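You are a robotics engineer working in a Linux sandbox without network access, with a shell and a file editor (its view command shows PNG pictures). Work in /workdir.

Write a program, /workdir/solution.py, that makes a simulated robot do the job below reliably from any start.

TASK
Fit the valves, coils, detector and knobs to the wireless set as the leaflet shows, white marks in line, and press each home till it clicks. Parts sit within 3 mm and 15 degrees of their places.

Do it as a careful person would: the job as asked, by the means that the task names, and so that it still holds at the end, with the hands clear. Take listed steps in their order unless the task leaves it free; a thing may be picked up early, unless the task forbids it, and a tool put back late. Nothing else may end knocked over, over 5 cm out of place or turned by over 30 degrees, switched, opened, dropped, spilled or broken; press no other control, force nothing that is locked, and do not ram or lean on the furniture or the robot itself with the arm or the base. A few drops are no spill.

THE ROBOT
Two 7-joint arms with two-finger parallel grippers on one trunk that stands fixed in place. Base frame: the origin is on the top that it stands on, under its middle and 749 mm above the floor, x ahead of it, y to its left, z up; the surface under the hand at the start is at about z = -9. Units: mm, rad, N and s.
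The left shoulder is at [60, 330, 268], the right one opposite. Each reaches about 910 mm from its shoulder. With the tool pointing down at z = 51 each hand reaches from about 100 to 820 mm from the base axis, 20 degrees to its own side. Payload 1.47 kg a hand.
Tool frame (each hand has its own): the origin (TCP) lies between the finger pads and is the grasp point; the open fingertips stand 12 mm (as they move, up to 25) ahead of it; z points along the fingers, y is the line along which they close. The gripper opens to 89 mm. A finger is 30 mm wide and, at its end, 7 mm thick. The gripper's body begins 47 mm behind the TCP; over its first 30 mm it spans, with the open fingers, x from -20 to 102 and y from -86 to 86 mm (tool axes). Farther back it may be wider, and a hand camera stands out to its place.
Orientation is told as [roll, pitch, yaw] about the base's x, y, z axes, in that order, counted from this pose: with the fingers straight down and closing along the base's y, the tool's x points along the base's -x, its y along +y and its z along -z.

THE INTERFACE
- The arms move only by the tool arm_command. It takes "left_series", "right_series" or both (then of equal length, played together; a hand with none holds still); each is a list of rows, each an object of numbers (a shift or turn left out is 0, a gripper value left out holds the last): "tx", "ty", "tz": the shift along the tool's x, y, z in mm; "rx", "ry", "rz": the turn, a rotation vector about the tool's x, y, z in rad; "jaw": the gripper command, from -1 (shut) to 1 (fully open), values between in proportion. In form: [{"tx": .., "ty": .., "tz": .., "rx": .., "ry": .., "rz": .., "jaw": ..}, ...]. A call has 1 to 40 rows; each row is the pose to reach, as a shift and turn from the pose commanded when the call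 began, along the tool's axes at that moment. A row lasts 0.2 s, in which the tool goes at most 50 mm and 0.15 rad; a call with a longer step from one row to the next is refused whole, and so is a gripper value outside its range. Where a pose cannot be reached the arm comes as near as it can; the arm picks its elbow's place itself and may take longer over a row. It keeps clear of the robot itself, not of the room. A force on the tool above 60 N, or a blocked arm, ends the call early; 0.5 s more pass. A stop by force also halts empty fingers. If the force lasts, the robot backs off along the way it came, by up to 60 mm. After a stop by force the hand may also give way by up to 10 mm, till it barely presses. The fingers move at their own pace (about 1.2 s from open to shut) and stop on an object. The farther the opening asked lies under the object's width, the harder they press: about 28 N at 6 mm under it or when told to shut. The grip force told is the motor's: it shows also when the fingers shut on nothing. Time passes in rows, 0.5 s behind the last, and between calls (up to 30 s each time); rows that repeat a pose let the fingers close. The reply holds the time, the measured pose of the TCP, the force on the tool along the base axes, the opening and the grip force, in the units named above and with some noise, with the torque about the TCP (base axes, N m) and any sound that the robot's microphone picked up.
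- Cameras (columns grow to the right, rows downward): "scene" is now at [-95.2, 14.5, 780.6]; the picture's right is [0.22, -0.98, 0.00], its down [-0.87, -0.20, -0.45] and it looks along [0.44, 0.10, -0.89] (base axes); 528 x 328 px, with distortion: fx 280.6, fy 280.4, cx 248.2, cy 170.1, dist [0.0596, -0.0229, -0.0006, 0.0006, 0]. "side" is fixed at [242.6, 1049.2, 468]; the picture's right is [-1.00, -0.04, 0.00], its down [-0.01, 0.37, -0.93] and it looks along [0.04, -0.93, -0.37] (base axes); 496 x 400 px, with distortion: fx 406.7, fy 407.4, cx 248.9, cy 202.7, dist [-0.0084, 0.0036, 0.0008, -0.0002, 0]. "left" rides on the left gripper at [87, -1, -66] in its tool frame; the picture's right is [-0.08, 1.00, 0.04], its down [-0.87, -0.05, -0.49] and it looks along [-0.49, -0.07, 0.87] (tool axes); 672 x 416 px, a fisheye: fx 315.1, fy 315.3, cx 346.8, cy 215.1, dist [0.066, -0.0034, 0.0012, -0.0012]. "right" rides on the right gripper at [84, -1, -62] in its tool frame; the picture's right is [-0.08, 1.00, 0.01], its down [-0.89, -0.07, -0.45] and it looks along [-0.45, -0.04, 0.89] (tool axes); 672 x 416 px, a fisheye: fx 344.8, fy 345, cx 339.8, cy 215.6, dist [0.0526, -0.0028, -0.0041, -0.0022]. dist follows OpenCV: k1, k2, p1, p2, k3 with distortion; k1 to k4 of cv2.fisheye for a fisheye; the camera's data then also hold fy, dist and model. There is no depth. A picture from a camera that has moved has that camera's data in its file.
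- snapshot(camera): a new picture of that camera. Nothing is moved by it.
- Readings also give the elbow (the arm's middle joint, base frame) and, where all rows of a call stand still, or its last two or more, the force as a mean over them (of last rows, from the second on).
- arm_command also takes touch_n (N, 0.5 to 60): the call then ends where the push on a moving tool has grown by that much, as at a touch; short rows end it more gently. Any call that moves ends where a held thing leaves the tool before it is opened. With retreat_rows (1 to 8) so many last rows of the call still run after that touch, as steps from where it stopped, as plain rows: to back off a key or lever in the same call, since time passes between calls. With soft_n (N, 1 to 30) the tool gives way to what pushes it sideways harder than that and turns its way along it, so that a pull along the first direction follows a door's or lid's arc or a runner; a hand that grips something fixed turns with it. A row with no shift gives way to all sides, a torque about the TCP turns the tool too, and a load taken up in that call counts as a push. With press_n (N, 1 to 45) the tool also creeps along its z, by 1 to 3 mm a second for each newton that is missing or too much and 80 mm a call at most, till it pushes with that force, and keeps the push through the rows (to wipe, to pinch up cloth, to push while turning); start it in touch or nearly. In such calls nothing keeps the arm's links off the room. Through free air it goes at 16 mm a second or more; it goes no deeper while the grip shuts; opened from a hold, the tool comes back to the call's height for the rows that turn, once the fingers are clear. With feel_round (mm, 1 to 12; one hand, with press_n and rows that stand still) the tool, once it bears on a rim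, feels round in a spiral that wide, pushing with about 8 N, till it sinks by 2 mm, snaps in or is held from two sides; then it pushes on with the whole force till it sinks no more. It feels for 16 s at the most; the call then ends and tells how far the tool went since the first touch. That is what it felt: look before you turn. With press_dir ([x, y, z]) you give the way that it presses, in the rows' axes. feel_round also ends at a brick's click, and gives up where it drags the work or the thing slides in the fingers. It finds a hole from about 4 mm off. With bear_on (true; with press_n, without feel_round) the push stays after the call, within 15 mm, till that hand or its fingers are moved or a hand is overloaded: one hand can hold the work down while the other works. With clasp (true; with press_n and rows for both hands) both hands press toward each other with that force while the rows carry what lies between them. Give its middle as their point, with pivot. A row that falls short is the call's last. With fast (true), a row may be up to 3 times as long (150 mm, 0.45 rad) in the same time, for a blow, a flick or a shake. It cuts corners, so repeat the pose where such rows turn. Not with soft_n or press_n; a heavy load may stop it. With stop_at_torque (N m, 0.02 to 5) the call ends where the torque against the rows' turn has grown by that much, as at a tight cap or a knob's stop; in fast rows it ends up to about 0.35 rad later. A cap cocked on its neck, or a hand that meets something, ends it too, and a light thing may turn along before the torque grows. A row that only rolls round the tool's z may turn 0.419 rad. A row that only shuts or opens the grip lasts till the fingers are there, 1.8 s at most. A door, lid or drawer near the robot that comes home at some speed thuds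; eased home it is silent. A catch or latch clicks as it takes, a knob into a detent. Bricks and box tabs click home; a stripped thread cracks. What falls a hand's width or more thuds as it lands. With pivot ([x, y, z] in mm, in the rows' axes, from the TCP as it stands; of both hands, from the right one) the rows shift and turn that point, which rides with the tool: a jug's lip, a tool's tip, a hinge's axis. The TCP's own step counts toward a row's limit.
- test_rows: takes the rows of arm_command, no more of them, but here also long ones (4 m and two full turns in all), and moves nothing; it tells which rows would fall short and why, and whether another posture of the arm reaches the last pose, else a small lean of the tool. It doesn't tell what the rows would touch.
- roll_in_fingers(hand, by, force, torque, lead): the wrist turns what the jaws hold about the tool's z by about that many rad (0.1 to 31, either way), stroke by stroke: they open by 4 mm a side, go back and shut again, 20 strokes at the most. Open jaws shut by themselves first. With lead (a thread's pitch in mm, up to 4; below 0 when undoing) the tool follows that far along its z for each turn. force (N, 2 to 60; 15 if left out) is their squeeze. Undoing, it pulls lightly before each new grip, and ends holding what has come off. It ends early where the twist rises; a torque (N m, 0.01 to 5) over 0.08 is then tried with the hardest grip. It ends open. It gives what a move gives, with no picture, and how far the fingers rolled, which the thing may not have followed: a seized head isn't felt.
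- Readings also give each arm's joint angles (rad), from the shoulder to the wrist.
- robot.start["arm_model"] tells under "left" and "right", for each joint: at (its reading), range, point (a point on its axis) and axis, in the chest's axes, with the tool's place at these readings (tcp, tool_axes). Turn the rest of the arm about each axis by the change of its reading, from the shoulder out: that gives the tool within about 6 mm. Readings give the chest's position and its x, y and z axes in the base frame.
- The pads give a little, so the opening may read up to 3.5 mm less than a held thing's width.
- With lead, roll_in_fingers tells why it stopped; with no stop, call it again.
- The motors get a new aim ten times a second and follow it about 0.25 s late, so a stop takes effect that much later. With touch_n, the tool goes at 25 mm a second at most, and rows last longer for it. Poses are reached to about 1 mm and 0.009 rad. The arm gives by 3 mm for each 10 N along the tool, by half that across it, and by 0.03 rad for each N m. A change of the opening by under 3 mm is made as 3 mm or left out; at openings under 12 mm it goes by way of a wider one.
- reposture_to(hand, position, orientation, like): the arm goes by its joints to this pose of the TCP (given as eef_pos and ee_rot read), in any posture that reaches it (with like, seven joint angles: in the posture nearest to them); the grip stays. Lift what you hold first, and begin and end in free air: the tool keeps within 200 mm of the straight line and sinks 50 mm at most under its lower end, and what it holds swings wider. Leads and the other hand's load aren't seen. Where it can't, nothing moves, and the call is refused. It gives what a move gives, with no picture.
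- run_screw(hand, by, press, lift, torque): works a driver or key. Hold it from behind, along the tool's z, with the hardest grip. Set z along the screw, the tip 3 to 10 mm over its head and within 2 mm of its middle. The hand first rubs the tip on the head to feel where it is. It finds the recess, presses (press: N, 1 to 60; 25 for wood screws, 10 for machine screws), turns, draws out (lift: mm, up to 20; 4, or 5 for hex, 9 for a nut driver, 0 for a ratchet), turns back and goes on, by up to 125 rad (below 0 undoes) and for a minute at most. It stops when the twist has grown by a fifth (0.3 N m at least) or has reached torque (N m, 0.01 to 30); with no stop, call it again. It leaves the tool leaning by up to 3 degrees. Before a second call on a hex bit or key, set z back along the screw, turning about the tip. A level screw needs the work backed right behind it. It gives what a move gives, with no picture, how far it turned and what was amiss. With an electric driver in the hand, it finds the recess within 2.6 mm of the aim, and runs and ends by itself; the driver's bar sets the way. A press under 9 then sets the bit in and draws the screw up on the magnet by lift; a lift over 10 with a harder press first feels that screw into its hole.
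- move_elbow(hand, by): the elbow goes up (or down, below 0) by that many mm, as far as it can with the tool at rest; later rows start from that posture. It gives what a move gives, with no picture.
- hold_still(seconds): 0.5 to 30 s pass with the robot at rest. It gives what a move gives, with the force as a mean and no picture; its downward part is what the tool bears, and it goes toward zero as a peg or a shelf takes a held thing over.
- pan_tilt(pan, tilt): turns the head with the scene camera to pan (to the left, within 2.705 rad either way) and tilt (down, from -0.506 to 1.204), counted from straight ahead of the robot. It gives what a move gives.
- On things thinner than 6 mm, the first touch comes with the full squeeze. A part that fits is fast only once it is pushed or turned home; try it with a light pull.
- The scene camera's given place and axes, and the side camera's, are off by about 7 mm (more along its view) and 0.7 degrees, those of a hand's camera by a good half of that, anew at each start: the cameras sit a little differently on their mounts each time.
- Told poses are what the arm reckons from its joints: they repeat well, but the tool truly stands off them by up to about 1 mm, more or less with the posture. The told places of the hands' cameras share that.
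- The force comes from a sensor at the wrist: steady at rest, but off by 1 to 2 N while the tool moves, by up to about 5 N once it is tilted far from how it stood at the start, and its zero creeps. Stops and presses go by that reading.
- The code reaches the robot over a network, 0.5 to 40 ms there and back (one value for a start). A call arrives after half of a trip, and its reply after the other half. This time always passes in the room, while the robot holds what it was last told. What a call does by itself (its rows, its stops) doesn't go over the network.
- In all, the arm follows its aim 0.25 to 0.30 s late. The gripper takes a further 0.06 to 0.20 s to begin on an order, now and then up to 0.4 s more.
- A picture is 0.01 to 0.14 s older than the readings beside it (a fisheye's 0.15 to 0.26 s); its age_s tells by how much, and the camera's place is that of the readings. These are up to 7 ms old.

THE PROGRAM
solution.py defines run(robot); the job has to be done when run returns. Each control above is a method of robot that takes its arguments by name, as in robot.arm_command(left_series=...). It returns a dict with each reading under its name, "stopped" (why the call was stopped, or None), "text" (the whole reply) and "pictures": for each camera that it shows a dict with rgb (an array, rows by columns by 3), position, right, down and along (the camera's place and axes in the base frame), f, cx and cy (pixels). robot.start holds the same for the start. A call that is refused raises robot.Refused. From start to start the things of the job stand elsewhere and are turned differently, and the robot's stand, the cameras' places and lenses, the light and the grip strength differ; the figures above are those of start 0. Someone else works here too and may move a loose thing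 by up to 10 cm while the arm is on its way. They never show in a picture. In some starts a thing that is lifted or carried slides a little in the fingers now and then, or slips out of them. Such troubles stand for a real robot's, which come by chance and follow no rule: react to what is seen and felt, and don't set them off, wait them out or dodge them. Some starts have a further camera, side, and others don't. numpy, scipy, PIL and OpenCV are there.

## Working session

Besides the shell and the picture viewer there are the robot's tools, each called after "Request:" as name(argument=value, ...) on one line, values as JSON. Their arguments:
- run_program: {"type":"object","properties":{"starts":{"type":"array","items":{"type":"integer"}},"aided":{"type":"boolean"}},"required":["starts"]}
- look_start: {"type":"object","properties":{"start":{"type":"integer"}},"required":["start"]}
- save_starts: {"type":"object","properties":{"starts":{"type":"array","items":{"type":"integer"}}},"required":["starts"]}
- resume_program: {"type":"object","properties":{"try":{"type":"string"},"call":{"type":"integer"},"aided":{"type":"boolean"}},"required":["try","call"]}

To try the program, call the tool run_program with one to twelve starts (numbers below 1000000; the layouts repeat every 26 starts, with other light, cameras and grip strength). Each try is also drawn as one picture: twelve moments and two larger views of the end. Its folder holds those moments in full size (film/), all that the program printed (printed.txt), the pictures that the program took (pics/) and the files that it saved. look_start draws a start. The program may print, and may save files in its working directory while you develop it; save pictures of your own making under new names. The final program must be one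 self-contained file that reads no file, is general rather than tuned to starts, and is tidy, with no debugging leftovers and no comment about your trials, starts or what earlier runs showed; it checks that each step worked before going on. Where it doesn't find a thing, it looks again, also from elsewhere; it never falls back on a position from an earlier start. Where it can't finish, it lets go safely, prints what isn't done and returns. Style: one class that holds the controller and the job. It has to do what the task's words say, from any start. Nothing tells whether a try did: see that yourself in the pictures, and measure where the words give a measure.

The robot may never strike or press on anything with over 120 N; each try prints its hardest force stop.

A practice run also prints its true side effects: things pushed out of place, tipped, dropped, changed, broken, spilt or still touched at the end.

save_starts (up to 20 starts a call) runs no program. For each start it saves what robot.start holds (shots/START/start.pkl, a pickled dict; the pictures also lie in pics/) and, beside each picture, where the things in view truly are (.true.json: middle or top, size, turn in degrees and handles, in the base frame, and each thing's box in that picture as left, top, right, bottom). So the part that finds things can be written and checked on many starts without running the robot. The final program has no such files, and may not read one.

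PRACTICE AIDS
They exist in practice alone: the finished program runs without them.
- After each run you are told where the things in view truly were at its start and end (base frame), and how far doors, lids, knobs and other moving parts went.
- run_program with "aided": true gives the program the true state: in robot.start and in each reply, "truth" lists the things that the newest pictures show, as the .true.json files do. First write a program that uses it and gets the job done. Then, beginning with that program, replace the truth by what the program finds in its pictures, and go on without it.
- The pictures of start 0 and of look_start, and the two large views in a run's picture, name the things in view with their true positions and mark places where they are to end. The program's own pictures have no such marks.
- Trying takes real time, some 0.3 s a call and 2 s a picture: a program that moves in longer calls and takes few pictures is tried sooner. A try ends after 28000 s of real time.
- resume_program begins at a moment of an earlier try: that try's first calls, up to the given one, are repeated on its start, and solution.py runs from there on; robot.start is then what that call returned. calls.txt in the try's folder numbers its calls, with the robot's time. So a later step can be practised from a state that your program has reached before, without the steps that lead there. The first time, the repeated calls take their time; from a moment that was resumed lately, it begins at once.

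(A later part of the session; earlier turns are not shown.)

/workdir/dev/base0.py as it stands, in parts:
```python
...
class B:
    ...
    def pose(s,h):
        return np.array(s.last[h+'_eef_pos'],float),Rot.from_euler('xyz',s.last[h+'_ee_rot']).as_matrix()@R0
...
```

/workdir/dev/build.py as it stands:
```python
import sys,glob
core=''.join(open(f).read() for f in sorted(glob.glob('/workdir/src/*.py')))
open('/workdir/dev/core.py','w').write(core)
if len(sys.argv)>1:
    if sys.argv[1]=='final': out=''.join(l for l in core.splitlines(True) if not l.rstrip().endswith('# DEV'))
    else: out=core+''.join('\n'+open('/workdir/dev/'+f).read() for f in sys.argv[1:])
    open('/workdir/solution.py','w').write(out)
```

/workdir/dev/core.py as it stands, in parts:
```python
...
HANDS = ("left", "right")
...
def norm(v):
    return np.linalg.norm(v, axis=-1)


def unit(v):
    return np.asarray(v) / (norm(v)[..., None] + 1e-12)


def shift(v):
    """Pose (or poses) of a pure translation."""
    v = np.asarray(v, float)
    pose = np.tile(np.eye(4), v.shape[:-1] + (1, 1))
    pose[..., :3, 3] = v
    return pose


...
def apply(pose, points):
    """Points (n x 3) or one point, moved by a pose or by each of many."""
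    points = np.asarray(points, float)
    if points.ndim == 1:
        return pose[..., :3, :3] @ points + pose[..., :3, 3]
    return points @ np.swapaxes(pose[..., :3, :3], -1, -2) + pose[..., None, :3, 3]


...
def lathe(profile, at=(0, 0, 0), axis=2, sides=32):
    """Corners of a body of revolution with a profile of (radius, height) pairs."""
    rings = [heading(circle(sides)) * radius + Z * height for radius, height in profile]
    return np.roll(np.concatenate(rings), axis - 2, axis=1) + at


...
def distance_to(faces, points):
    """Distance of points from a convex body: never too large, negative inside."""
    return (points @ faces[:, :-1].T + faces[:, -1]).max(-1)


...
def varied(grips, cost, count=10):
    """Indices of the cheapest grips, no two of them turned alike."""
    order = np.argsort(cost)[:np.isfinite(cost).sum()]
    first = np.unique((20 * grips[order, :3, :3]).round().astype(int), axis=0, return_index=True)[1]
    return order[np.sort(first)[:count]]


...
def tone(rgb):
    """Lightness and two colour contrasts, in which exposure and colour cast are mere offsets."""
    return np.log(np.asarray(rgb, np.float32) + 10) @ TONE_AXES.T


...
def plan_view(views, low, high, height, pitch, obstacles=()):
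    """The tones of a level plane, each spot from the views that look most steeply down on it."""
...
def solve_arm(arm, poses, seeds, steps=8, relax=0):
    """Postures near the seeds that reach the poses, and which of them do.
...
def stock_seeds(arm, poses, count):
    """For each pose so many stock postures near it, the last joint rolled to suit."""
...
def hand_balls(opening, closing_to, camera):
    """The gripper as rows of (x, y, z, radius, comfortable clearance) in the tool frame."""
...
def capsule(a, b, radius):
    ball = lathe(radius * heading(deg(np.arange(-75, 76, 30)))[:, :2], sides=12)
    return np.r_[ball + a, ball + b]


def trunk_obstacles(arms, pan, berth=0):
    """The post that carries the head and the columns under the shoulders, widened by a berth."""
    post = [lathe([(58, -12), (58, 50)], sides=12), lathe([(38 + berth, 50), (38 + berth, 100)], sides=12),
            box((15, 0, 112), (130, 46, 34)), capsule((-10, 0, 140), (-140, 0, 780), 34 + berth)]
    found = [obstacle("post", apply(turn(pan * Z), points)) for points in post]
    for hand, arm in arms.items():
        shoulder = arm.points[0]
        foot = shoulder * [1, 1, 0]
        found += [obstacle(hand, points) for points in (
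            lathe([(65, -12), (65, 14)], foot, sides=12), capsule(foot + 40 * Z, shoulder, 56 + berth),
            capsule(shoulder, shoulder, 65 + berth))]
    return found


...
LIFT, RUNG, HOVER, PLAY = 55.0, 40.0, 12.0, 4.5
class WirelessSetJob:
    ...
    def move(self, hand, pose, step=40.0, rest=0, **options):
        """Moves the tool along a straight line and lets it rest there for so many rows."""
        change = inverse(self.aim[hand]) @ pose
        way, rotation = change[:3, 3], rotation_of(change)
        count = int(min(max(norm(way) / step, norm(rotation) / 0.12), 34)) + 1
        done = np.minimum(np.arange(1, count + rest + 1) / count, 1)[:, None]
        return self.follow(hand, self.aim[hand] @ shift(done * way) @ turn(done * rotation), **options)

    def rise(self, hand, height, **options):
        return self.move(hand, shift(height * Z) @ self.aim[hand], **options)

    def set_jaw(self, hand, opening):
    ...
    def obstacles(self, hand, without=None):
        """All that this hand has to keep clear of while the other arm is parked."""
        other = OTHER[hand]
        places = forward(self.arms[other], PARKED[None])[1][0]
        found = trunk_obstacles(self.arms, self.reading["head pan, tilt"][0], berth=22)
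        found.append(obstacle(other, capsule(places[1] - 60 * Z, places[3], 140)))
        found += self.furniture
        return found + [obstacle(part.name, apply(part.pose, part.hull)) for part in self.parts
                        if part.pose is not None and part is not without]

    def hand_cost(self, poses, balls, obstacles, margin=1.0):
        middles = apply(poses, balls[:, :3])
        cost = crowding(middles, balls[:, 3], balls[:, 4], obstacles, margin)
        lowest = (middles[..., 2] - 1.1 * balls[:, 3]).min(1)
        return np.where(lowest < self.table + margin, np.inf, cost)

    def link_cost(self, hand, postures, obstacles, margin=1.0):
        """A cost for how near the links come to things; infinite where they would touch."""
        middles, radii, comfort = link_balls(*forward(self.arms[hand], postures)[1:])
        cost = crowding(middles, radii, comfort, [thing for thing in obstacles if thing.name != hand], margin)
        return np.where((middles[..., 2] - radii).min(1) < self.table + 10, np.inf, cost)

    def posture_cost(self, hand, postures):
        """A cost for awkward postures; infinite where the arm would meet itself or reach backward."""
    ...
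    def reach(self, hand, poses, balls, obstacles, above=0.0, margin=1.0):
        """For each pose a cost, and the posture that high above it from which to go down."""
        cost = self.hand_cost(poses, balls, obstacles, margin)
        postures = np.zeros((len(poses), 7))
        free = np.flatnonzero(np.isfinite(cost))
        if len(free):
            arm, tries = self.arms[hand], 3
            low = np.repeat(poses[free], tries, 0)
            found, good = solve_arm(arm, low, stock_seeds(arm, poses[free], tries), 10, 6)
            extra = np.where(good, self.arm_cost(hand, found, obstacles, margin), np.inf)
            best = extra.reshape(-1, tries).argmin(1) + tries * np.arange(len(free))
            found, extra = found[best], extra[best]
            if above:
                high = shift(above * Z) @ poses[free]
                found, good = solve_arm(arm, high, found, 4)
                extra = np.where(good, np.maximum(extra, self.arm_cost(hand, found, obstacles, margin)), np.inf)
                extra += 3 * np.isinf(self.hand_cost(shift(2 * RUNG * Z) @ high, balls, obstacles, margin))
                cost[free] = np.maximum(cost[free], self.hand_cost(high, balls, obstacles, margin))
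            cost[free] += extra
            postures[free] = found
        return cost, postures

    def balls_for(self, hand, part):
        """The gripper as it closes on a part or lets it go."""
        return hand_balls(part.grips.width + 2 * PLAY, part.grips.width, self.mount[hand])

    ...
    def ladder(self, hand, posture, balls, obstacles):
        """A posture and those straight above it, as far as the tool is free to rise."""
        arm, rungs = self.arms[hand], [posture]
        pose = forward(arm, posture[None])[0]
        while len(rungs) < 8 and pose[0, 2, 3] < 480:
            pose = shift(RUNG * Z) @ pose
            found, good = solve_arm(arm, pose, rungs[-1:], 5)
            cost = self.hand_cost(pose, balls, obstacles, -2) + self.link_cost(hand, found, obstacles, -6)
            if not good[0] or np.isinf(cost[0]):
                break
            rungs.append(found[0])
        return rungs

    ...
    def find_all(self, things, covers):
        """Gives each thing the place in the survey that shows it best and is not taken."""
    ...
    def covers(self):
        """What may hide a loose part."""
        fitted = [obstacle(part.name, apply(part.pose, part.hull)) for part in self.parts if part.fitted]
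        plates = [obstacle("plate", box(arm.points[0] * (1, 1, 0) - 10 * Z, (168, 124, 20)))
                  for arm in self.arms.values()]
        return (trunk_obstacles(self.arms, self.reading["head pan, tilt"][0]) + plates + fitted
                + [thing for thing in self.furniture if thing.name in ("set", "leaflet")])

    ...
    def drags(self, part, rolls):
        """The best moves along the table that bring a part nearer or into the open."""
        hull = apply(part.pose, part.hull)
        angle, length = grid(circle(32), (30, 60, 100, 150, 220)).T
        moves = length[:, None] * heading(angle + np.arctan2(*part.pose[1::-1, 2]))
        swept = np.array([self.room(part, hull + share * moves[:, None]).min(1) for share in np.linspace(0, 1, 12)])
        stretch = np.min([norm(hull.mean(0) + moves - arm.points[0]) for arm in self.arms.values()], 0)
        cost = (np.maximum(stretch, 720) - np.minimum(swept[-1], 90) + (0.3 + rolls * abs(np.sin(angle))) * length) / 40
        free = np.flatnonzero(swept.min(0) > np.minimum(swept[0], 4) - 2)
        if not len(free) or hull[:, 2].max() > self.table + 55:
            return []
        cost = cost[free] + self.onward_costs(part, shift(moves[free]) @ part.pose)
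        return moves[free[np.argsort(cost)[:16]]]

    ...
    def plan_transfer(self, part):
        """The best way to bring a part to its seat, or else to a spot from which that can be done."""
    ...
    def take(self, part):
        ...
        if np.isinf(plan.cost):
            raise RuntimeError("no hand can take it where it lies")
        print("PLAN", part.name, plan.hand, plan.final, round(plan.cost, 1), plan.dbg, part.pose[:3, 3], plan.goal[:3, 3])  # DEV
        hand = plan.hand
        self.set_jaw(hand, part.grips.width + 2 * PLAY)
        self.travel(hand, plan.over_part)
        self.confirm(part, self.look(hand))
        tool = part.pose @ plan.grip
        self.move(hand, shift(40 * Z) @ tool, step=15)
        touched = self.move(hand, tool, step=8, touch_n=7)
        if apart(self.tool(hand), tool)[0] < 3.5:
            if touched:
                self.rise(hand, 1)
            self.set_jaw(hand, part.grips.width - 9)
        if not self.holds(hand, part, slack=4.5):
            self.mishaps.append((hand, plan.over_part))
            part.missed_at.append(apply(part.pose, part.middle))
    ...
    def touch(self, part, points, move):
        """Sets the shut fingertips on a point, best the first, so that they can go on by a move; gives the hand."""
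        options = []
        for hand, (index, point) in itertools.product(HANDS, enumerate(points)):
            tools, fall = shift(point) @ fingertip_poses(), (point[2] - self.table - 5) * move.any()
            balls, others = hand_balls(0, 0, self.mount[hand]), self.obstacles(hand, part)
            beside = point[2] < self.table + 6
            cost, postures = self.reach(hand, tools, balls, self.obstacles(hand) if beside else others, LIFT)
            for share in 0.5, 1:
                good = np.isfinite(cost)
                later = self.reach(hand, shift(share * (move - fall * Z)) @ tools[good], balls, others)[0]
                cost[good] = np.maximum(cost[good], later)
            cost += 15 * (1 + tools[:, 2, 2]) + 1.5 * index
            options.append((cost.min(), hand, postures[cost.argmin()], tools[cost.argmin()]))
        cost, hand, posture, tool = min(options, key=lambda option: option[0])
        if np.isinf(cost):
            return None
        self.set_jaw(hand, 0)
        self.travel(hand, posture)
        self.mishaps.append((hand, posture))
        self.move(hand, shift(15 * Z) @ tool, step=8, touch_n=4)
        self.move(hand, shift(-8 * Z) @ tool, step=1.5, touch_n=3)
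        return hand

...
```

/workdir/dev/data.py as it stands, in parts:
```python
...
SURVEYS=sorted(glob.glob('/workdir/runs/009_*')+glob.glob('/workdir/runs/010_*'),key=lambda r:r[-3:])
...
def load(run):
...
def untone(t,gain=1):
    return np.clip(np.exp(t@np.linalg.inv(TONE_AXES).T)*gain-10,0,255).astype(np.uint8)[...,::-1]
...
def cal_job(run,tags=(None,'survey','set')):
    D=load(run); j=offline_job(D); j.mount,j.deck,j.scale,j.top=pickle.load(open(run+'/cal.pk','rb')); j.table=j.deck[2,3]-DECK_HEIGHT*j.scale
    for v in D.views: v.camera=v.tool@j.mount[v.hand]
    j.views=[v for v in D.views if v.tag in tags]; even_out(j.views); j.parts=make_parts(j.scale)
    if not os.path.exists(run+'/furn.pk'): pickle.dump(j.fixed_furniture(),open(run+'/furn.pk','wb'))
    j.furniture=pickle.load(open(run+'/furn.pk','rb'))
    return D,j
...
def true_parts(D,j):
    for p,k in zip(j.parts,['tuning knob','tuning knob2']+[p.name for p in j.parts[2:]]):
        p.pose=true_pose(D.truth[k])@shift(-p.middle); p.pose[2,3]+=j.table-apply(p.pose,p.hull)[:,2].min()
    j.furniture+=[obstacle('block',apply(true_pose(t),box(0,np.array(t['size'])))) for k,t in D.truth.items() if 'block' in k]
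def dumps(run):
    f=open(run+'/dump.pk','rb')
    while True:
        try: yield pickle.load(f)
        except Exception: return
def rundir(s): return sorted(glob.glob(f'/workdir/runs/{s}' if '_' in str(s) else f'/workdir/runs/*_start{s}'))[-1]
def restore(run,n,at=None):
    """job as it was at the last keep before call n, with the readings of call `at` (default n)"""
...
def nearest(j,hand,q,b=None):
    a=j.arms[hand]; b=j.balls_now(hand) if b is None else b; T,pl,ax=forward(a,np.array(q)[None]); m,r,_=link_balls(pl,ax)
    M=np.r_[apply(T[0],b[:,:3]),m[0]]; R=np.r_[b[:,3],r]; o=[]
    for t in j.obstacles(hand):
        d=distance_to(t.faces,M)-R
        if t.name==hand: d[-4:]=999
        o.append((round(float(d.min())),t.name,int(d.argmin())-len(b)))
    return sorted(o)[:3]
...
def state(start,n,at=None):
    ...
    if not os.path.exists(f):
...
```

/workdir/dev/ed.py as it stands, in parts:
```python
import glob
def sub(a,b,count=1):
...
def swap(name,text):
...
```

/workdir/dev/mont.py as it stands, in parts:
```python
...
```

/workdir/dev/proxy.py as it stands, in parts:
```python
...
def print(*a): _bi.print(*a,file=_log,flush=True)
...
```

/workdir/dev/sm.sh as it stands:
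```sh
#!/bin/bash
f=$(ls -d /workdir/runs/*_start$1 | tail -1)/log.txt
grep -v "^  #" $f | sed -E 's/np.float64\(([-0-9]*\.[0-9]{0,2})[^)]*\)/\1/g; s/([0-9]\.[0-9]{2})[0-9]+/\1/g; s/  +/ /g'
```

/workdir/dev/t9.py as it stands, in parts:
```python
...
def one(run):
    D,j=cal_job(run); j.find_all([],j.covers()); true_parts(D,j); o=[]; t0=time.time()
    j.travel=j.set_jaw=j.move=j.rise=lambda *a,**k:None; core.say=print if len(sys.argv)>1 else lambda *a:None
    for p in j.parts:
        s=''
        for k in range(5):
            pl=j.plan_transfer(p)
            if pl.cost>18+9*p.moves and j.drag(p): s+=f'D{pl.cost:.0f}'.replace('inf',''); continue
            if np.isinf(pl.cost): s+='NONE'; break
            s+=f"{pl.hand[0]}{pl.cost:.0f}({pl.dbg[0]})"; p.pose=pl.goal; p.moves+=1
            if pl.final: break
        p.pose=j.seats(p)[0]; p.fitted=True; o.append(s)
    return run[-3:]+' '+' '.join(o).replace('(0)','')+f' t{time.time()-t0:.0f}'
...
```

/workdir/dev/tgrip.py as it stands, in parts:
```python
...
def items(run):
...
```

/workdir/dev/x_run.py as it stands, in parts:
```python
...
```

```bash
cd /workdir/dev; cat > tmp.py <<'E'
from ed import *
sub('''            lathe([(65, -12), (65, 14)], foot, sides=12), capsule(foot + 40 * Z, shoulder, 56 + berth),
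            capsule(shoulder, shoulder, 65 + berth))]''','''            lathe([(65, -12), (65, 14)], foot, sides=12), capsule(shoulder, shoulder, 65 + berth),
            capsule(foot + (0.7 * berth, 0, 40 + 0.5 * berth), shoulder, 56 + berth))]''')
E
python3 tmp.py; python3 build.py proxy.py x_run.py; cat > tmp.py <<'E'
from data import *
R=pickle.load(open('../runs/022_start236/R.pk','rb'))
j,p=restore('021_start253',200)
O=[o for o in j.obstacles('left') if o.name=='left']
import collections
D=collections.defaultdict(list)
for az,flip,w,tilt,roll,z,why,P,m in R:
    if why is None or norm(P[:2,3]-(60,330))>150: continue
    b=hand_balls(w,w,m); pts=apply(P,b[:,:3]); D[az,z].append(min((distance_to(o.faces,pts)-b[:,3]).min() for o in O))
for k,v in D.items(): print(k,np.round([min(v),max(v)]))
E
OMP_NUM_THREADS=1 python3 tmp.py; sed -i 's/if pl.cost>18+9\*p.moves and j.drag(p)/if pl.taking>11+9*p.moves and not p.missed_at.append(apply(p.pose,p.middle)) and j.drag(p)/' t9.py; OMP_NUM_THREADS=1 timeout 550 python3 t9.py
```

```text
(0, 10) [-21.  -1.]
(0, 40) [-33.  -4.]
(0, 80) [-39.  -3.]
(0, 130) [-37. -11.]
(-50, 10) [-15.  -2.]
(-50, 40) [-35.  -3.]
(-50, 80) [-33.  -3.]
(-50, 130) [-35.  26.]
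(-90, 40) [-30.  -2.]
(-90, 80) [-28.   5.]
(-90, 130) [-38.  30.]
(-90, 10) [-8. -1.]
104 l1(15) l0 l5(45) l6(90)l2(25) l8(45) l7(59) r6(25)l0 r9(90)r0 l10(90)l0 r7(90)r0 t18
105 l2(30) l0 l2(30) l4(25) l3(25) l10(90)l4(35) l5(40)r0 r6(55)r0 r5(70)r0 l10(70)l0 t17
106 l2(30) l0 l4(15) l3(25) l4(35) l11(70)l3(35) r7(70)r0 r4(40)l0 r9(90)r0 l5(40)r0 t18
108 l1 l0 l0 l9(120)r3(25) l9(120)l3(25) l4(25) r9(90)l0 r4(55)l0 l5(70)l0 r9(90)l0 t21
109 l0 l0 l3(45) r3(35) l5(55) l3(35) r7(40)r0 l5(55)r0 r5(55)r0 r5(55)r1 t17
110 l0 r0 r0 r8(90)l3(25) Dr5(70) l6(35) l7(55)l1 r5(55)l0 r4(55)r0 r5(55)r0 t20
111 l0 l0 l0 l13(90)l3(25) l5(45) l3(25) r12(115)l7(40)r0 r12(115)r7(25)r0 r4(55)r0 l7(70)l0 t24
112 l0 l0 l0 l7(90)l3(25) l3(25) l3(25) r6(45)r0 Dr7(70)r1 l9(70)l1(25) l1(25) t16
113 l2(30) l0 l0 Dl3(25) l5(55) l4(25) r6(70)r0 r8(70)r0 r4(40)r0 l5(40)r0 t18
114 r3(30) r0 r1(15) r6(90) r5(55) r7(90)r3(25) r11(115)r6(55)r0 l5(55)r0 Dl7(70)r0 NONE t29
115 r0 r1 l2(30) Dr3(25) r5(70) r8(90)l3(25) l3(40)r0 l4(40)r0 r4(40)l0 r11(115)l6(25)l0 t23
116 l2(30) l1(15) l4(45) Dl3(35) r9(35) l4(55) r4(25)r0 r4(40)r0 r9(90)r0 r13(115)l8(40)l0 t19
117 l0 l0 r0 Dl3(25) l3(25) l3(25) r15(115)r12(55)r0 r5(55)r0 r12(90)r0 r18(90)r7(25)r1 t21
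118 l2(30) l0 r1(15) Dl2(25) l5(55) l4(45) r6(70)r0 l10(90)l0 l5(55)l0 r6(40)r0 t18
119 r2(15) l4(30) l0 l8(90)l3(25) l3(25) l3(35) l10(90)l0 r8(40)r0 r6(55)r0 r5(40)r0 t18
120 l1(15) l0 l2(30) l8(90)l3(25) l11(42) l4(45) r9(90)r0 Dl14(90)l9(40)r0 r12(90)l8(40)r0 r4(25)r0 t24
121 r3(30) r0 l0 r13(120)l3(25) r9(120)l3(25) DDDr14(90)l3(25) r5(25)r0 r5(55)r0 r4(55)r1 r8(70)r0 t22
122 l0 l0 l0 r9(120)l2(25) r5(55) l3(25) r15(70)r0 r5(40)r0 r12(90)r0 l7(55)l0 t20
123 l0 l1(15) NONE Dl4(35) r9(90)r3(25) l4(55) r5(40)r0 r4(40)r0 l4(40)l0 r5(25)l1 t22
124 l2(30) l0 l0 r8(90)r3(25) l6(35) l4(45) r4(40)r0 r6(55)l0 r10(70)r0 l5(45)r0 t19
125 l5 l1(15) r0(15) l3(25) Dl16(117)l3(25) l2(25) l4(55)r0 r5(25)r0 r6(55)l0 r5(40)l0 t19
126 l1(15) r1(15) l0 l3(25) l9(90)l4(45) r4(45) r7(70)r0 r5(55)r0 r5(55)l0 Dr8(40)r0 t19
127 l0 l0 r2(30) l13(90)l3(25) r5(55) Dl6(70) l9(90)l0 r4(40)l0 r7(55)r0 r5(40)l0 t18
129 l0 l0 r1(15) Dl3(25) r8(90)r3(25) l3(35) r4(40)r0 r12(115)r8(25)r0 r7(55)r0 r13(115)l7(40)l0 t21
```

```bash
cd /workdir/dev; for s in 140 166 192 218 244 149 175 201 253; do for d in ../runs/*_start$s; do [ -f $d/log.txt ] && echo "== $d" && grep -E "^(drag|rake|TROUBLE|VERDICT|LOST|NOT|PLAN blue|PLAN small)" $d/log.txt | cut -c1-150; done; done; cat > tmp.py <<'E'
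from data import *
ims=[]
for r in SURVEYS:
    if r[-3:] in('114','123'):
        D,j=cal_job(r); j.find_all([],j.covers()); true_parts(D,j)
        p=j.parts[9 if r[-3:]=='114' else 2]; print(p.pose,apply(p.pose,p.middle),j.scale,j.table, distance_to(j.top,apply(p.pose,p.middle)[:2]))
        pl=plan_view(j.views,(-60,-700),(1100,700),j.table+10,2)
        im=np.ascontiguousarray(untone(pl.tones+tone([150,150,150]))[::-1,::-1])
        px=lambda p: tuple(int(v) for v in ((700-p[1])/2,(1100-p[0])/2))
        for o in j.obstacles('left'): cv2.polylines(im,[cv2.convexHull(np.array([px(p) for p in o.points]))],True,(0,255,255),1)
        ims.append(im)
cv2.imwrite('../v/a.png',np.hstack(ims))
E
OMP_NUM_THREADS=1 python3 tmp.py
```

```text
== ../runs/017_start192
TROUBLE tuning knob the fingers missed it
PLAN small knob right True 0.6 (15, 0.0) [165.25 162.73  -6.05] [ 436.63 -227.16   65.2 ]
drag green valve [-219.58   13.65    0.  ] 29.8 [ 0.46 -0.12 -0.88]
drag blue valve [-146.96  -30.02    0.  ] 33.4 [ 0.56  0.32 -0.77]
PLAN blue valve right False 4.7 (55, 0.3) [ 783.83 -307.05    9.46] [ 708.   -292.     -6.15]
PLAN blue valve right True 0.1 (0, 0.0) [ 708.1  -290.85   -6.23] [ 456.48 -330.78   64.17]
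TROUBLE blue valve it slipped out of the fingers
PLAN blue valve right False 12.0 (90, 4.4) [ 727.39 -287.62    9.46] [ 684.   -292.     -6.15]
PLAN blue valve right True 0.5 (0, 0.0) [ 684.66 -291.58   -6.15] [ 456.48 -330.78   64.17]
TROUBLE blue valve it slipped out of the fingers
PLAN blue valve right False 12.2 (70, 1.6) [ 650.27 -275.26    9.46] [ 684.   -292.     -6.15]
PLAN blue valve right True 0.3 (0, 0.0) [ 685.57 -278.25   -6.16] [ 456.48 -330.78   64.17]
== ../runs/021_start244
PLAN small knob right True 0.5 (15, 0.0) [165.28 162.22  -6.71] [ 436.56 -226.55   64.66]
drag green valve [-219.7    11.51    0.  ] 29.7 [ 0.46 -0.13 -0.88]
drag blue valve [-146.84  -30.63    0.  ] 33.3 [ 0.7  -0.04 -0.71]
TROUBLE blue valve no hand can take it where it lies
TROUBLE blue valve no hand can take it where it lies
TROUBLE blue valve no hand can take it where it lies
TROUBLE blue valve no hand can take it where it lies
TROUBLE blue valve no hand can take it where it lies
TROUBLE blue valve no hand can take it where it lies
TROUBLE blue valve it is no longer where it was
TROUBLE blue valve it is no longer where it was
TROUBLE blue valve it is no longer where it was
TROUBLE blue valve it is no longer where it was
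TROUBLE blue valve it is no longer where it was
TROUBLE blue valve it is no longer where it was
TROUBLE blue valve it is no longer where it was
TROUBLE blue valve its white mark is not to be seen
== ../runs/015_start149
PLAN small knob right True 5.3 (30, 3.7) [148.01 305.02  -3.66] [171.92 -94.02  59.66]
TROUBLE small knob the right arm finds no way to its goal
PLAN small knob right True 5.4 (30, 3.8) [147.84 303.73  -3.66] [171.92 -94.02  59.66]
TROUBLE small knob the right arm finds no way to its goal
PLAN small knob left True 5.6 (45, 2.3) [147.59 303.74  -3.66] [171.92 -94.02  59.66]
TROUBLE small knob the left arm finds no way to its goal
PLAN small knob right True 5.7 (30, 4.3) [148.   304.86  -3.66] [171.92 -94.02  59.66]
TROUBLE small knob the right arm finds no way to its goal
TROUBLE red valve it is no longer where it was
TROUBLE red valve it is no longer where it was
PLAN blue valve right False 5.0 (25, 0.8) [ 134.78 -393.87   10.18] [ 372.   -148.     -3.66]
PLAN blue valve left True 0.2 (0, 0.0) [ 371.48 -147.19   -3.66] [ 235.05 -164.91   58.81]
== ../runs/017_start201
TROUBLE tuning knob the left arm stopped (left hand): the held thing left the tool; the commanded pose is now 
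drag tuning knob [-4.68 29.63  0.  ] 34.0 [-0.34  0.   -0.94]
drag tuning knob [-12.51  27.27   0.  ] 34.0 [-0.17 -0.3  -0.94]
drag tuning knob [ 2.44 29.9   0.  ] 34.0 [-0.34  0.   -0.94]
drag tuning knob [14.3  26.37  0.  ] 34.0 [-0.17 -0.3  -0.94]
drag tuning knob [ 8.64 28.73  0.  ] 34.0 [-0.17 -0.3  -0.94]
drag tuning knob [ 7.86 28.95  0.  ] 34.0 [-0.17 -0.3  -0.94]
drag tuning knob [ 8.7  28.71  0.  ] 34.0 [-0.17 -0.3  -0.94]
drag tuning knob [ 7.88 28.95  0.  ] 34.0 [-0.17 -0.3  -0.94]
drag tuning knob [ 7.56 29.03  0.  ] 34.0 [-0.17 -0.3  -0.94]
drag tuning knob [ 7.49 29.05  0.  ] 34.0 [-0.17 -0.3  -0.94]
drag tuning knob [ 8.17 28.87  0.  ] 34.0 [-0.17 -0.3  -0.94]
drag tuning knob [ 7.43 29.06  0.  ] 34.0 [-0.17 -0.3  -0.94]
drag tuning knob [ 7.73 28.99  0.  ] 34.0 [-0.17 -0.3  -0.94]
drag tuning knob [ 7.45 29.06  0.  ] 34.0 [-0.17 -0.3  -0.94]
PLAN small knob left True 8.9 (30, 6.6) [149.28 304.26  -3.06] [173.82 -95.73  60.  ]
TROUBLE small knob the left arm finds no way to its goal
PLAN small knob left True 9.9 (55, 6.8) [148.79 303.4   -3.07] [173.82 -95.73  60.  ]
TROUBLE small knob the left arm finds no way to its goal
PLAN small knob left True 9.1 (30, 7.2) [149.22 304.22  -3.07] [173.82 -95.73  60.  ]
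TROUBLE small knob the left arm finds no way to its goal
PLAN small knob left True 12.1 (30, 10.2) [148.99 304.16  -3.07] [173.82 -95.73  60.  ]
TROUBLE small knob the left arm finds no way to its goal
PLAN small knob left True 16.1 (30, 13.9) [149.2  304.42  -3.07] [173.82 -95.73  60.  ]
TROUBLE small knob the left arm finds no way to its goal
TROUBLE small knob the left arm finds no way to its goal
drag crystal detector [  6.85 -59.61  -0.  ] 34.7 [-0.32  0.63 -0.71]
drag crystal detector [168.52 141.42   0.  ] 23.3 [-0.34  0.34 -0.88]
PLAN blue valve right False 4.7 (25, 0.5) [ 133.15 -396.15   10.66] [ 372.   -148.     -3.15]
PLAN blue valve left True 0.2 (0, 0.0) [ 373.58 -145.9    -3.18] [ 235.38 -165.19   59.13]
drag tuning knob [14.02 26.52  0.  ] 34.0 [-0.17 -0.3  -0.94]
TROUBLE tuning knob it is no longer where it was
drag tuning knob [21.07 21.35  0.  ] 34.0 [-0.17 -0.3  -0.94]
drag tuning knob [ 6.75 29.23  0.  ] 34.0 [-0.17 -0.3  -0.94]
TROUBLE tuning knob it is no longer where it was
drag tuning knob [-12.36  27.33   0.  ] 34.0 [-0.17 -0.3  -0.94]
TROUBLE tuning knob its white mark is not to be seen
drag tuning knob [-7.26 29.11  0.  ] 34.0 [-0.17 -0.3  -0.94]
TROUBLE tuning knob it is no longer where it was
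drag tuning knob [-9.08 28.59  0.  ] 34.0 [-0.17 -0.3  -0.94]
drag tuning knob [ 2.66 29.88  0.  ] 34.0 [-0.17 -0.3  -0.94]
drag tuning knob [25.63 15.59  0.  ] 34.0 [-0.17 -0.3  -0.94]
drag tuning knob [-11.84  27.57   0.  ] 34.0 [-0.17 -0.3  -0.94]
TROUBLE tuning knob it is no longer where it was
drag tuning knob [16.72 24.91  0.  ] 34.0 [-0.17 -0.3  -0.94]
drag tuning knob [11.13 27.86  0.  ] 34.0 [-0.17 -0.3  -0.94]
NOT FITTED tuning knob
== ../runs/021_start253
TROUBLE tuning knob the fingers missed it
PLAN small knob left False 8.1 (70, 1.9) [148.61 304.29  -3.12] [468.   308.    -3.12]
TROUBLE small knob the left arm finds no way to its goal
PLAN small knob left True 8.7 (55, 5.6) [148.86 304.47  -3.12] [172.76 -94.45  60.04]
TROUBLE small knob the left arm finds no way to its goal
PLAN small knob left True 8.8 (30, 6.6) [148.82 303.94  -3.12] [172.76 -94.45  60.04]
TROUBLE small knob the left arm finds no way to its goal
PLAN small knob left False 9.1 (70, 2.5) [148.84 304.19  -3.12] [468.   308.    -3.12]
TROUBLE small knob the left arm finds no way to its goal
TROUBLE small knob the left arm finds no way to its goal
TROUBLE small knob the left arm finds no way to its goal
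TROUBLE small knob the left arm finds no way to its goal
LOST small knob LookupError('it is nowhere to be seen')
drag crystal detector [168.46 141.49   0.  ] 21.8 [-0.63  0.32 -0.71]
PLAN blue valve right False 4.7 (25, 0.5) [ 132.49 -395.64   10.71] [ 372.   -148.     -3.12]
PLAN blue valve left True 0.2 (0, 0.0) [ 371.5  -147.09   -3.13] [ 234.94 -165.14   59.17]
PLAN small knob left True 0.9 (15, 0.3) [250.67 383.46  -3.12] [173.51 -94.35  60.14]
VERDICT OK 0/0 1/0 1 1 1 2 1/1 1/1 1/0 1/1
[[  -0.82    0.03   -0.57  942.02]
 [  -0.57   -0.04    0.82 -275.74]
 [   0.      1.      0.05    9.29]
 [   0.      0.      0.      1.  ]] [ 917.   -240.     11.57] 1.0526772401103164 -6.331361015992606 -223.0
[[  0.31  -0.95   0.   148.  ]
 [  0.95   0.31   0.   304.  ]
 [  0.     0.     1.    -3.12]
 [  0.     0.     0.     1.  ]] [148.   304.     7.79] 0.9323792273691417 -3.1160332679869 -198.0
```

View /workdir/v/a.png

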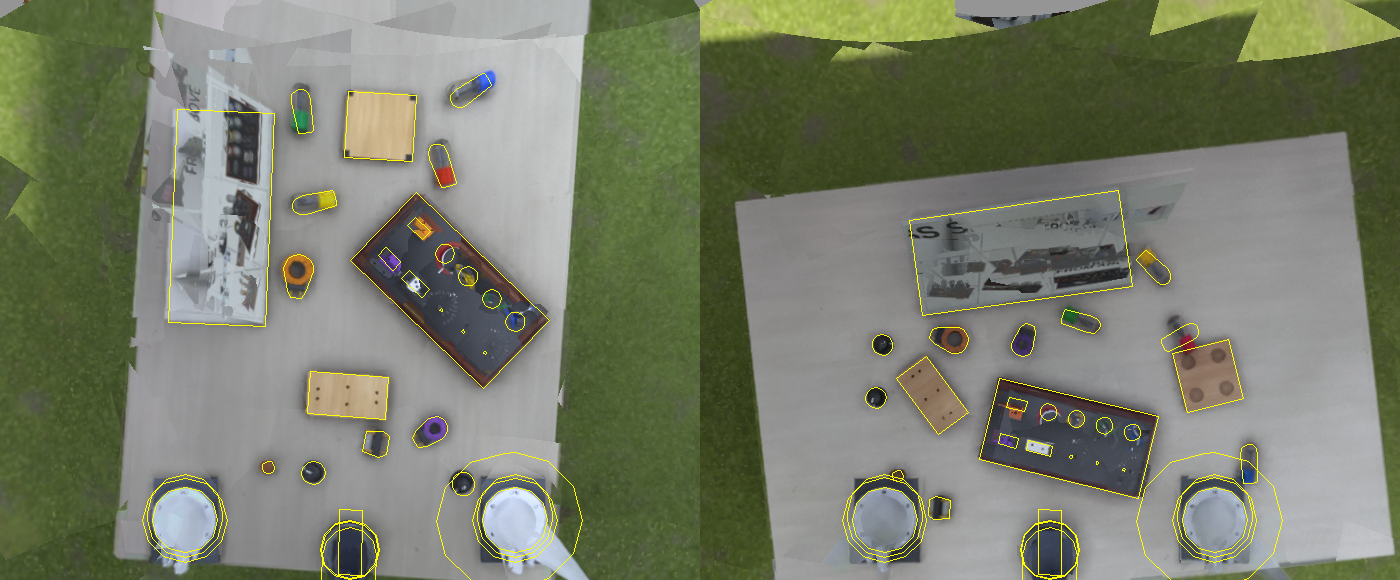

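```bash
cd /workdir/dev; cat > tmp.py <<'E'
from ed import *
sub('''            lathe([(65, -12), (65, 14)], foot, sides=12), capsule(shoulder, shoulder, 65 + berth),
            capsule(foot + (0.7 * berth, 0, 40 + 0.5 * berth), shoulder, 56 + berth))]''',
'''            lathe([(65, -12), (65, 14), (55, 28)], foot, sides=12), capsule(shoulder, shoulder, 65 + berth),
            np.r_[lathe([(55 + 0.75 * berth, 28)], foot + 0.8 * berth * X), lathe([(55 + berth, 0)], shoulder)])]''')
sub('''    def rise(self, hand, height, **options):
        return self.move(hand, shift(height * Z) @ self.aim[hand], **options)
''','''    def lifted(self, poses, height):
        """Tool poses raised by a height; at the foot of a column they also draw away from it."""
        way = height * Z
        for arm in self.arms.values():
            away = (poses[..., :3, 3] - arm.points[0]) * (1, 1, 0)
            way = way + unit(away) * np.clip(120 - norm(away), 0, 0.8 * height)[..., None]
        return shift(way) @ poses

    def rise(self, hand, height, **options):
        return self.move(hand, self.lifted(self.aim[hand], height), **options)
''')
sub("high = shift(above * Z) @ poses[free]","high = self.lifted(poses[free], above)")
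sub("            pose = shift(RUNG * Z) @ pose\n","            pose = self.lifted(pose, RUNG)\n")
sub("self.move(hand, shift(40 * Z) @ tool, step=15)","self.move(hand, self.lifted(tool, 35), step=15)")
sub("self.move(hand, shift(15 * Z) @ tool, step=8, touch_n=4)\n        self.move(hand, shift(-8 * Z) @ tool, step=1.5, touch_n=3)","self.move(hand, self.lifted(tool, 30), step=8, touch_n=4)\n        if not self.move(hand, self.lifted(tool, 3), step=2.5, touch_n=3):\n            self.move(hand, shift(-8 * Z) @ tool, step=1.5, touch_n=3)")
sub("np.argsort(cost)[:16]","np.argsort(cost)[:48]")
E
python3 tmp.py; python3 build.py proxy.py x_run.py; cat > tmp.py <<'E'
from data import *
R=pickle.load(open('../runs/022_start236/R.pk','rb'))
j,p=restore('021_start253',200)
O=[o for o in j.obstacles('left') if o.name=='left']
import collections
D=collections.defaultdict(list)
for az,flip,w,tilt,roll,z,why,P,m in R:
    if why is None or norm(P[:2,3]-(60,330))>150: continue
    b=hand_balls(w,w,m); pts=apply(P,b[:,:3]); D[az,z].append(min((distance_to(o.faces,pts)-b[:,3]).min() for o in O))
for k,v in D.items(): print(k,np.round(np.percentile(v,[0,50,85,100])))
j,p=state('021_start232',[d[1] for d in dumps(rundir('021_start232')) if d[0]=='keep' and d[2]==2][0]); pl=j.plan_transfer(p); print(p.name,p.pose[:3,3],pl.cost,pl.__dict__.get('dbg'))
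E
OMP_NUM_THREADS=1 python3 tmp.py;  OMP_NUM_THREADS=1 timeout 550 python3 t9.py 114 123 121 110 112 126 120 125
```

```text
(0, 10) [-15.  -6.   1.   2.]
(0, 40) [-32.  -4.  -3.  -0.]
(0, 80) [-39.  -2.  -2.  -2.]
(0, 130) [-37. -11. -10.  -9.]
(-50, 10) [-14.  -9.  -0.   1.]
(-50, 40) [-34.  -4.  -3.  -1.]
(-50, 80) [-34.  -3.  -3.  -2.]
(-50, 130) [-35. -13.  -9.  27.]
(-90, 40) [-30.  -5.  -1.   1.]
(-90, 80) [-29.  -5.   0.   5.]
(-90, 130) [-38.  -7.  -3.  30.]
(-90, 10) [-8. -4.  0.  1.]
small knob [ 66.04 235.74  -1.72] inf None
110 l0 r0 r0 r8(90)l3(25) Dr5(70) l6(35) l7(55)l1 r5(55)l0 r4(55)r0 r5(55)r0 t19
112 l0 l0 l0 l7(90)l3(25) l3(25) l3(25) r6(45)r0 Dr7(70)r1 l9(70)l1(25) l1(25) t15
114 r3(30) r0 r1(15) r6(90) r5(55) r7(90)r3(25) r11(115)r6(55)r0 l5(55)r0 Dl7(70)r0 DDDDD t87
120 l1(15) l0 l2(30) l8(90)l3(25) l11(42) l4(45) r9(90)r0 Dl14(90)l9(40)r0 r12(90)l8(40)r0 r4(25)r0 t22
121 r3(30) r0 l0 r13(120)l3(25) r9(120)l3(25) DDDr14(90)l3(25) r5(25)r0 r5(55)r0 r4(55)r1 r8(70)r0 t21
123 l0 l1(15) NONE Dl4(35) r9(90)r3(25) l4(55) r5(40)r0 r4(40)r0 l4(40)l0 r5(25)l1 t21
125 l5 l1(15) r0(15) l3(25) Dl6(35) l2(25) l4(55)r0 r5(25)r0 r6(55)l0 r5(40)l0 t17
drag purple coil [214.  52.   0.] [ 0. -0. -1.]
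rake yellow valve [ 35. -61.   0.] [ 0.  0. -1.]
drag orange coil [-26. -15.   0.] [ 0.  0. -1.]
drag orange coil [  -8. -100.    0.] [ 0.  0. -1.]
drag orange coil [ 15. -26.   0.] [ 0.  0. -1.]
drag crystal detector [169. 141.   0.] [ 0.  0. -1.]
drag purple coil [166. 144.   0.] [ 0.  0. -1.]
drag yellow valve [  16. -149.    0.] [-0. -0. -1.]
drag green valve [-217.  -34.    0.] [ 0.  0. -1.]
drag blue valve [ 17. -25.   0.] [ 0.  0. -1.]
drag blue valve [-22.  21.   0.] [ 0.  0. -1.]
rake blue valve [ 23. -33.   0.] [ 0.  0. -1.]
rake blue valve [ 23. -33.   0.] [ 0.  0. -1.]
drag blue valve [-43.  41.   0.] [ 0.  0. -1.]
rake blue valve [ 53. -45.   0.] [ 0.  0. -1.]
126 l1(15) r1(15) l0 l3(25) l9(90)l4(45) r4(45) r7(70)r0 r5(55)r0 r5(55)l0 Dr8(40)r0 t18
```

```bash
cd /workdir/dev; cat > tmp.py <<'E'
from data import *
for run in '021_start232','021_start253':
    j,p=state(run,[d[1] for d in dumps(rundir(run)) if d[0]=='keep' and d[2]==2][0]); print(p.name,p.pose[:3,3],p.pose[2,2],j.table)
    for hand in HANDS:
        tools=p.pose@p.grips.poses; b=j.balls_for(hand,p); O=j.obstacles(hand,p)
        h=j.hand_cost(tools,b,O,1.5); hh=j.hand_cost(j.lifted(tools,LIFT),b,O,1.5)
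        c0=j.reach(hand,tools,b,O,0,1.5)[0]; c=j.reach(hand,tools,b,O,LIFT,1.5)[0]
        print(hand,len(tools),np.isfinite(h).sum(),np.isfinite(h+hh).sum(),np.isfinite(c0).sum(),np.isfinite(c).sum(),c0.min(),c.min())
        for i in np.flatnonzero(np.isfinite(h))[:30:2]: print('   ',tools[i,:3,2],tools[i,:3,3],h[i],hh[i],c0[i],c[i])
    print([(q.name,q.pose[:2,3]) for q in j.parts if q.pose is not None and norm(q.pose[:3,3]-p.pose[:3,3])<200])
    cv2.imwrite(f'/tmp/{run}.png',j.image)
cv2.imwrite('../v/a.png',np.hstack([cv2.imread(f'/tmp/{r}.png') for r in ('021_start232','021_start253')]))
E
OMP_NUM_THREADS=1 python3 tmp.py; ./sm.sh 232 | grep -E "small|drag|TROUB"
```

```text
small knob [ 66.04 235.74  -1.72] 0.9999999999821059 -1.7264009150856623
left 3900 46 46 0 0 inf inf
    [-0.37  0.6  -0.71] [ 75.57 220.06  30.12] 1.263213175571603 0.0 inf inf
    [-0.43  0.7  -0.57] [ 73.03 224.23  27.31] 2.0999767036101695 0.0 inf inf
    [ 0.43  0.26 -0.87] [ 47.56 224.5   29.25] 0.0 0.0 inf inf
    [ 0.24  0.44 -0.87] [ 63.97 231.96  39.25] 1.1123796671622563 2.4415429940969537 inf inf
    [ 0.24  0.44 -0.87] [ 59.81 224.36  34.25] 0.7356653159852519 2.949182324502219 inf inf
    [ 0.24  0.44 -0.87] [ 55.65 216.76  29.25] 2.4296416933031986 3.389194968474153 inf inf
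    [ 0.24  0.44 -0.87] [ 60.29 225.24  32.51] 0.6185223068645527 2.9272173294641304 inf inf
    [ 0.24  0.44 -0.87] [ 62.85 229.91  33.28] 0.13300879907616428 2.6477823249280954 inf inf
    [ 0.24  0.44 -0.87] [ 63.33 230.79  31.55] 0.22340315983415826 2.617376660343792 inf inf
    [ 0.24  0.44 -0.87] [ 63.81 231.67  29.82] 1.406594620618483 2.5854393089117638 inf inf
    [-0.01  0.5  -0.87] [ 66.23 227.1   36.75] 0.0 0.0 inf inf
    [-0.01  0.5  -0.87] [ 66.43 218.44  31.75] 0.0 0.0 inf inf
    [-0.01  0.5  -0.87] [ 66.11 232.43  37.51] 0.09204169751228655 0.0 inf inf
    [-0.01  0.5  -0.87] [ 66.31 223.77  32.51] 0.0 0.0 inf inf
    [-0.01  0.5  -0.87] [ 66.09 233.43  35.78] 0.0 0.0 inf inf
right 3900 0 0 0 0 inf inf
[('small knob', array([ 66.04, 235.74]))]
small knob [148.61 304.29  -3.12] 0.9999999999864935 -3.119438120876147
left 3900 6 6 3 3 3.7958635443304805 5.325448068176766
    [-0.71  0.41 -0.57] [163.17 296.    27.76] 1.3952690635310054 0.09262668807923193 5.630926180961722 5.630926180961722
    [-0.43  0.25 -0.87] [162.78 296.22  28.17] 1.243633860390722 0.0 inf inf
    [-0.5  -0.   -0.87] [165.92 304.4   29.9 ] 1.9579681774319821 0.007213104246141013 5.258619993478808 6.8990316799321425
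right 3900 0 0 0 0 inf inf
[('small knob', array([148.61, 304.29])), ('crystal detector', array([ 83.95, 230.44]))]
spot small knob [(0.81, 1, 1.0), (0.52, 1, 1.0), (0.43, 2, 0.0)]
drag small knob [214.29 49.79 0. ] 19.5 [-0.39 0.59 -0.71]
spot small knob [(0.0, 0, 1.0)]
spot small knob [(0.42, 200, 1.0), (0.22, 195, 0.0), (0.0, 0, 1.0)]
spot small knob [(0.66, 2, 1.0), (0.44, 2, 1.0), (0.4, 1, 0.0)]
drag small knob [213.53 52.97 0. ] 18.7 [-0.8 0.3 -0.52]
spot small knob [(0.0, 0, 1.0)]
spot small knob [(0.31, 207, 1.0), (0.26, 205, -0.0), (0.0, 0, 1.0)]
spot small knob [(0.64, 2, 1.0), (0.4, 2, 1.0), (0.31, 1, 0.0)]
drag small knob [205.29 79.08 0. ] 18.4 [-0.8 0.29 -0.52]
spot small knob [(0.05, 77, 0.02), (0.02, 151, -0.0), (0.0, 99, 0.0)]
spot small knob [(0.0, 0, 1.0)]
spot small knob [(0.64, 1, 1.0), (0.51, 1, 1.0), (0.33, 1, 0.0)]
PLAN small knob left True 12.9 (45, 10.4) [122.49 260.8 -1.73] [281.45 9.73 63.66]
TROUBLE small knob the fingers missed it
spot small knob [(0.41, 1, 1.0), (-0.05, 162, -0.09), (-0.05, 12, 1.0)]
drag small knob [215.17 45.86 0. ] 18.2 [ 0.03 0.7 -0.71]
spot small knob [(0.56, 119, 0.0), (0.42, 120, 0.93), (0.01, 71, 0.96)]
PLAN small knob left True 5.7 (55, 1.9) [210.66 281.22 9.85] [281.45 9.73 63.66]
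GOAL small knob True 3.8 [281.45 9.73 63.66]
PRESS small knob [-0.84 0.36 11.36] 1.72
```

View /workdir/v/a.png

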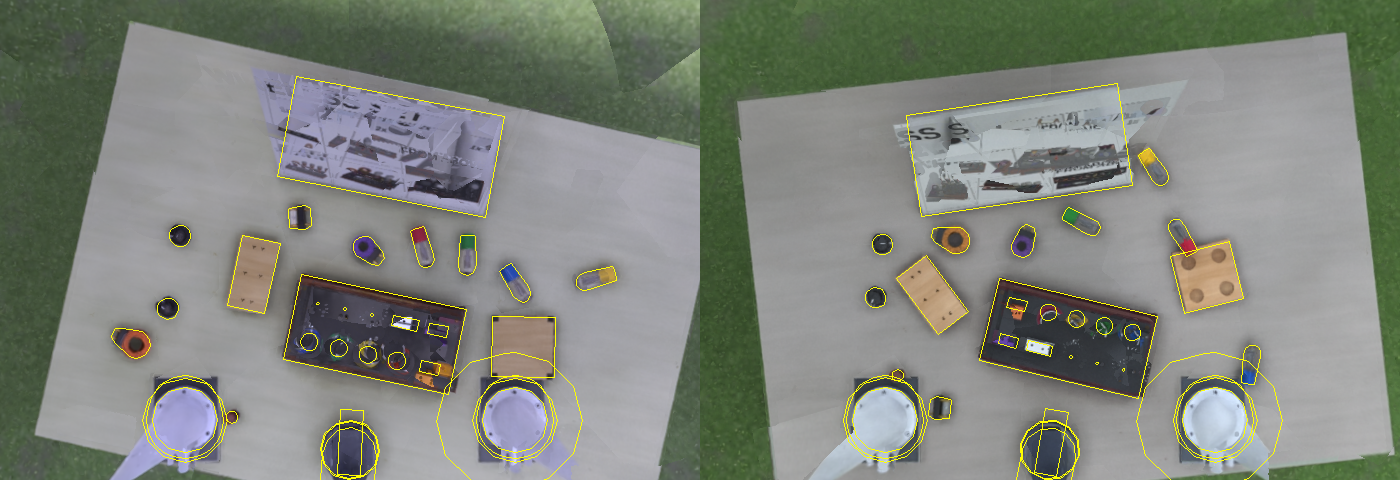

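```bash
cd /workdir/dev; cat > tmp.py <<'E'
from ed import *
sub('''lathe([(55 + 0.75 * berth, 28)], foot + 0.8 * berth * X)''','''lathe([(55 + 0.73 * berth, 30)], foot + 0.7 * berth * X)''')
sub("(65, 14), (55, 28)]","(65, 14), (55, 30)]")
E
python3 tmp.py; python3 build.py; cat > tmp.py <<'E'
from data import *
for run in '021_start232',:
    j,p=state(run,[d[1] for d in dumps(rundir(run)) if d[0]=='keep' and d[2]==2][0]); print(p.name,p.pose[:3,3],p.pose[2,2],j.table,j.reading['head pan, tilt'])
    hand='left'; arm=j.arms[hand]; print(arm.limits)
    tools=p.pose@p.grips.poses; b=j.balls_for(hand,p); O=j.obstacles(hand,p)
    h=j.hand_cost(tools,b,O,1.5)
    for i in varied(tools,h,20):
        q,g=solve_arm(arm,np.repeat(tools[i:i+1],3,0),stock_seeds(arm,tools[i:i+1],3),10,6)
        print(tools[i,:3,2],tools[i,:3,0])
        for k in range(2): print('     ',q[k],g[k],j.link_cost(hand,q[k:k+1],O),j.posture_cost(hand,q[k:k+1]),nearest(j,hand,q[k],b)[:2])
E
OMP_NUM_THREADS=1 python3 tmp.py
```

```text
small knob [ 66.04 235.74  -1.72] 0.9999999999821059 -1.7264009150856623 [-0.054, 1.159]
[[-3.05 -2.02 -3.05 -0.05 -3.05 -1.66 -3.05]
 [ 3.05  2.06  3.05  3.16  3.05  3.11  3.05]]
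[ 0.7   0.43 -0.57] [0.49 0.3  0.82]
      [ 2.17  0.14  0.09  2.8  -0.31  1.15  3.02] False [0.35] [inf] [(2, 'small knob', -65), (4, 'left', -57)]
      [ 1.66  0.17  0.56  2.79 -0.39  1.18 -3.02] False [0.9] [inf] [(2, 'small knob', -30), (5, 'left', -2)]
[-0.26  0.43 -0.87] [ 0.45 -0.74 -0.5 ]
      [ 0.94 -0.33  0.35  3.04  0.27  0.95  0.  ] True [0.] [inf] [(3, 'small knob', -77), (8, 'left', 2)]
      [ 1.58 -0.34 -0.41  3.05 -0.04  0.93  0.23] True [0.] [inf] [(3, 'small knob', -77), (6, 'left', 2)]
[-0.01  0.5  -0.87] [ 0.02 -0.87 -0.5 ]
      [ 1.04 -0.45  0.62  3.06  0.29  1.02 -0.24] True [0.] [inf] [(2, 'small knob', -65), (5, 'left', 2)]
      [ 1.63 -0.39 -0.12  3.06 -0.07  0.99  0.03] True [0.] [inf] [(2, 'left', 2), (2, 'small knob', -65)]
[ 0.43  0.26 -0.87] [-0.74 -0.45 -0.5 ]
      [ 1.98 -0.44  0.18  3.13 -0.19  0.92 -0.32] False [0.] [inf] [(-16, 'left', 2), (0, 'small knob', -42)]
      [ 2.24 -0.44 -0.16  3.13 -0.37  0.95 -0.19] True [0.] [inf] [(-17, 'left', 2), (3, 'small knob', -77)]
[ 0.24  0.44 -0.87] [-0.42 -0.76 -0.5 ]
      [ 2.1  -0.44 -0.38  3.09 -0.35  1.01 -0.  ] True [0.] [inf] [(-7, 'left', 2), (2, 'small knob', -65)]
      [ 1.63 -0.43  0.23  3.1  -0.04  0.97 -0.23] True [0.] [inf] [(-8, 'left', 2), (2, 'small knob', -65)]
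[-0.37  0.6  -0.71] [-0.37  0.6   0.71]
      [ 1.16 -0.01  0.04  2.85  0.14  1.09 -3.02] False [0.] [1.45] [(2, 'small knob', -30), (6, 'left', -22)]
      [ 0.78 -0.01  0.42  2.85  0.14  1.09  3.02] False [0.] [1.5] [(-3, 'left', -2), (2, 'small knob', -65)]
[-0.43  0.7  -0.57] [-0.3   0.49  0.82]
      [ 1.04  0.16  0.14  2.74  0.12  1.19 -3.02] False [0.] [1.45] [(0, 'left', -22), (1, 'small knob', -77)]
      [ 1.65  0.18 -0.44  2.74  0.22  1.21  3.02] False [0.] [1.51] [(1, 'small knob', -42), (3, 'left', -24)]
```

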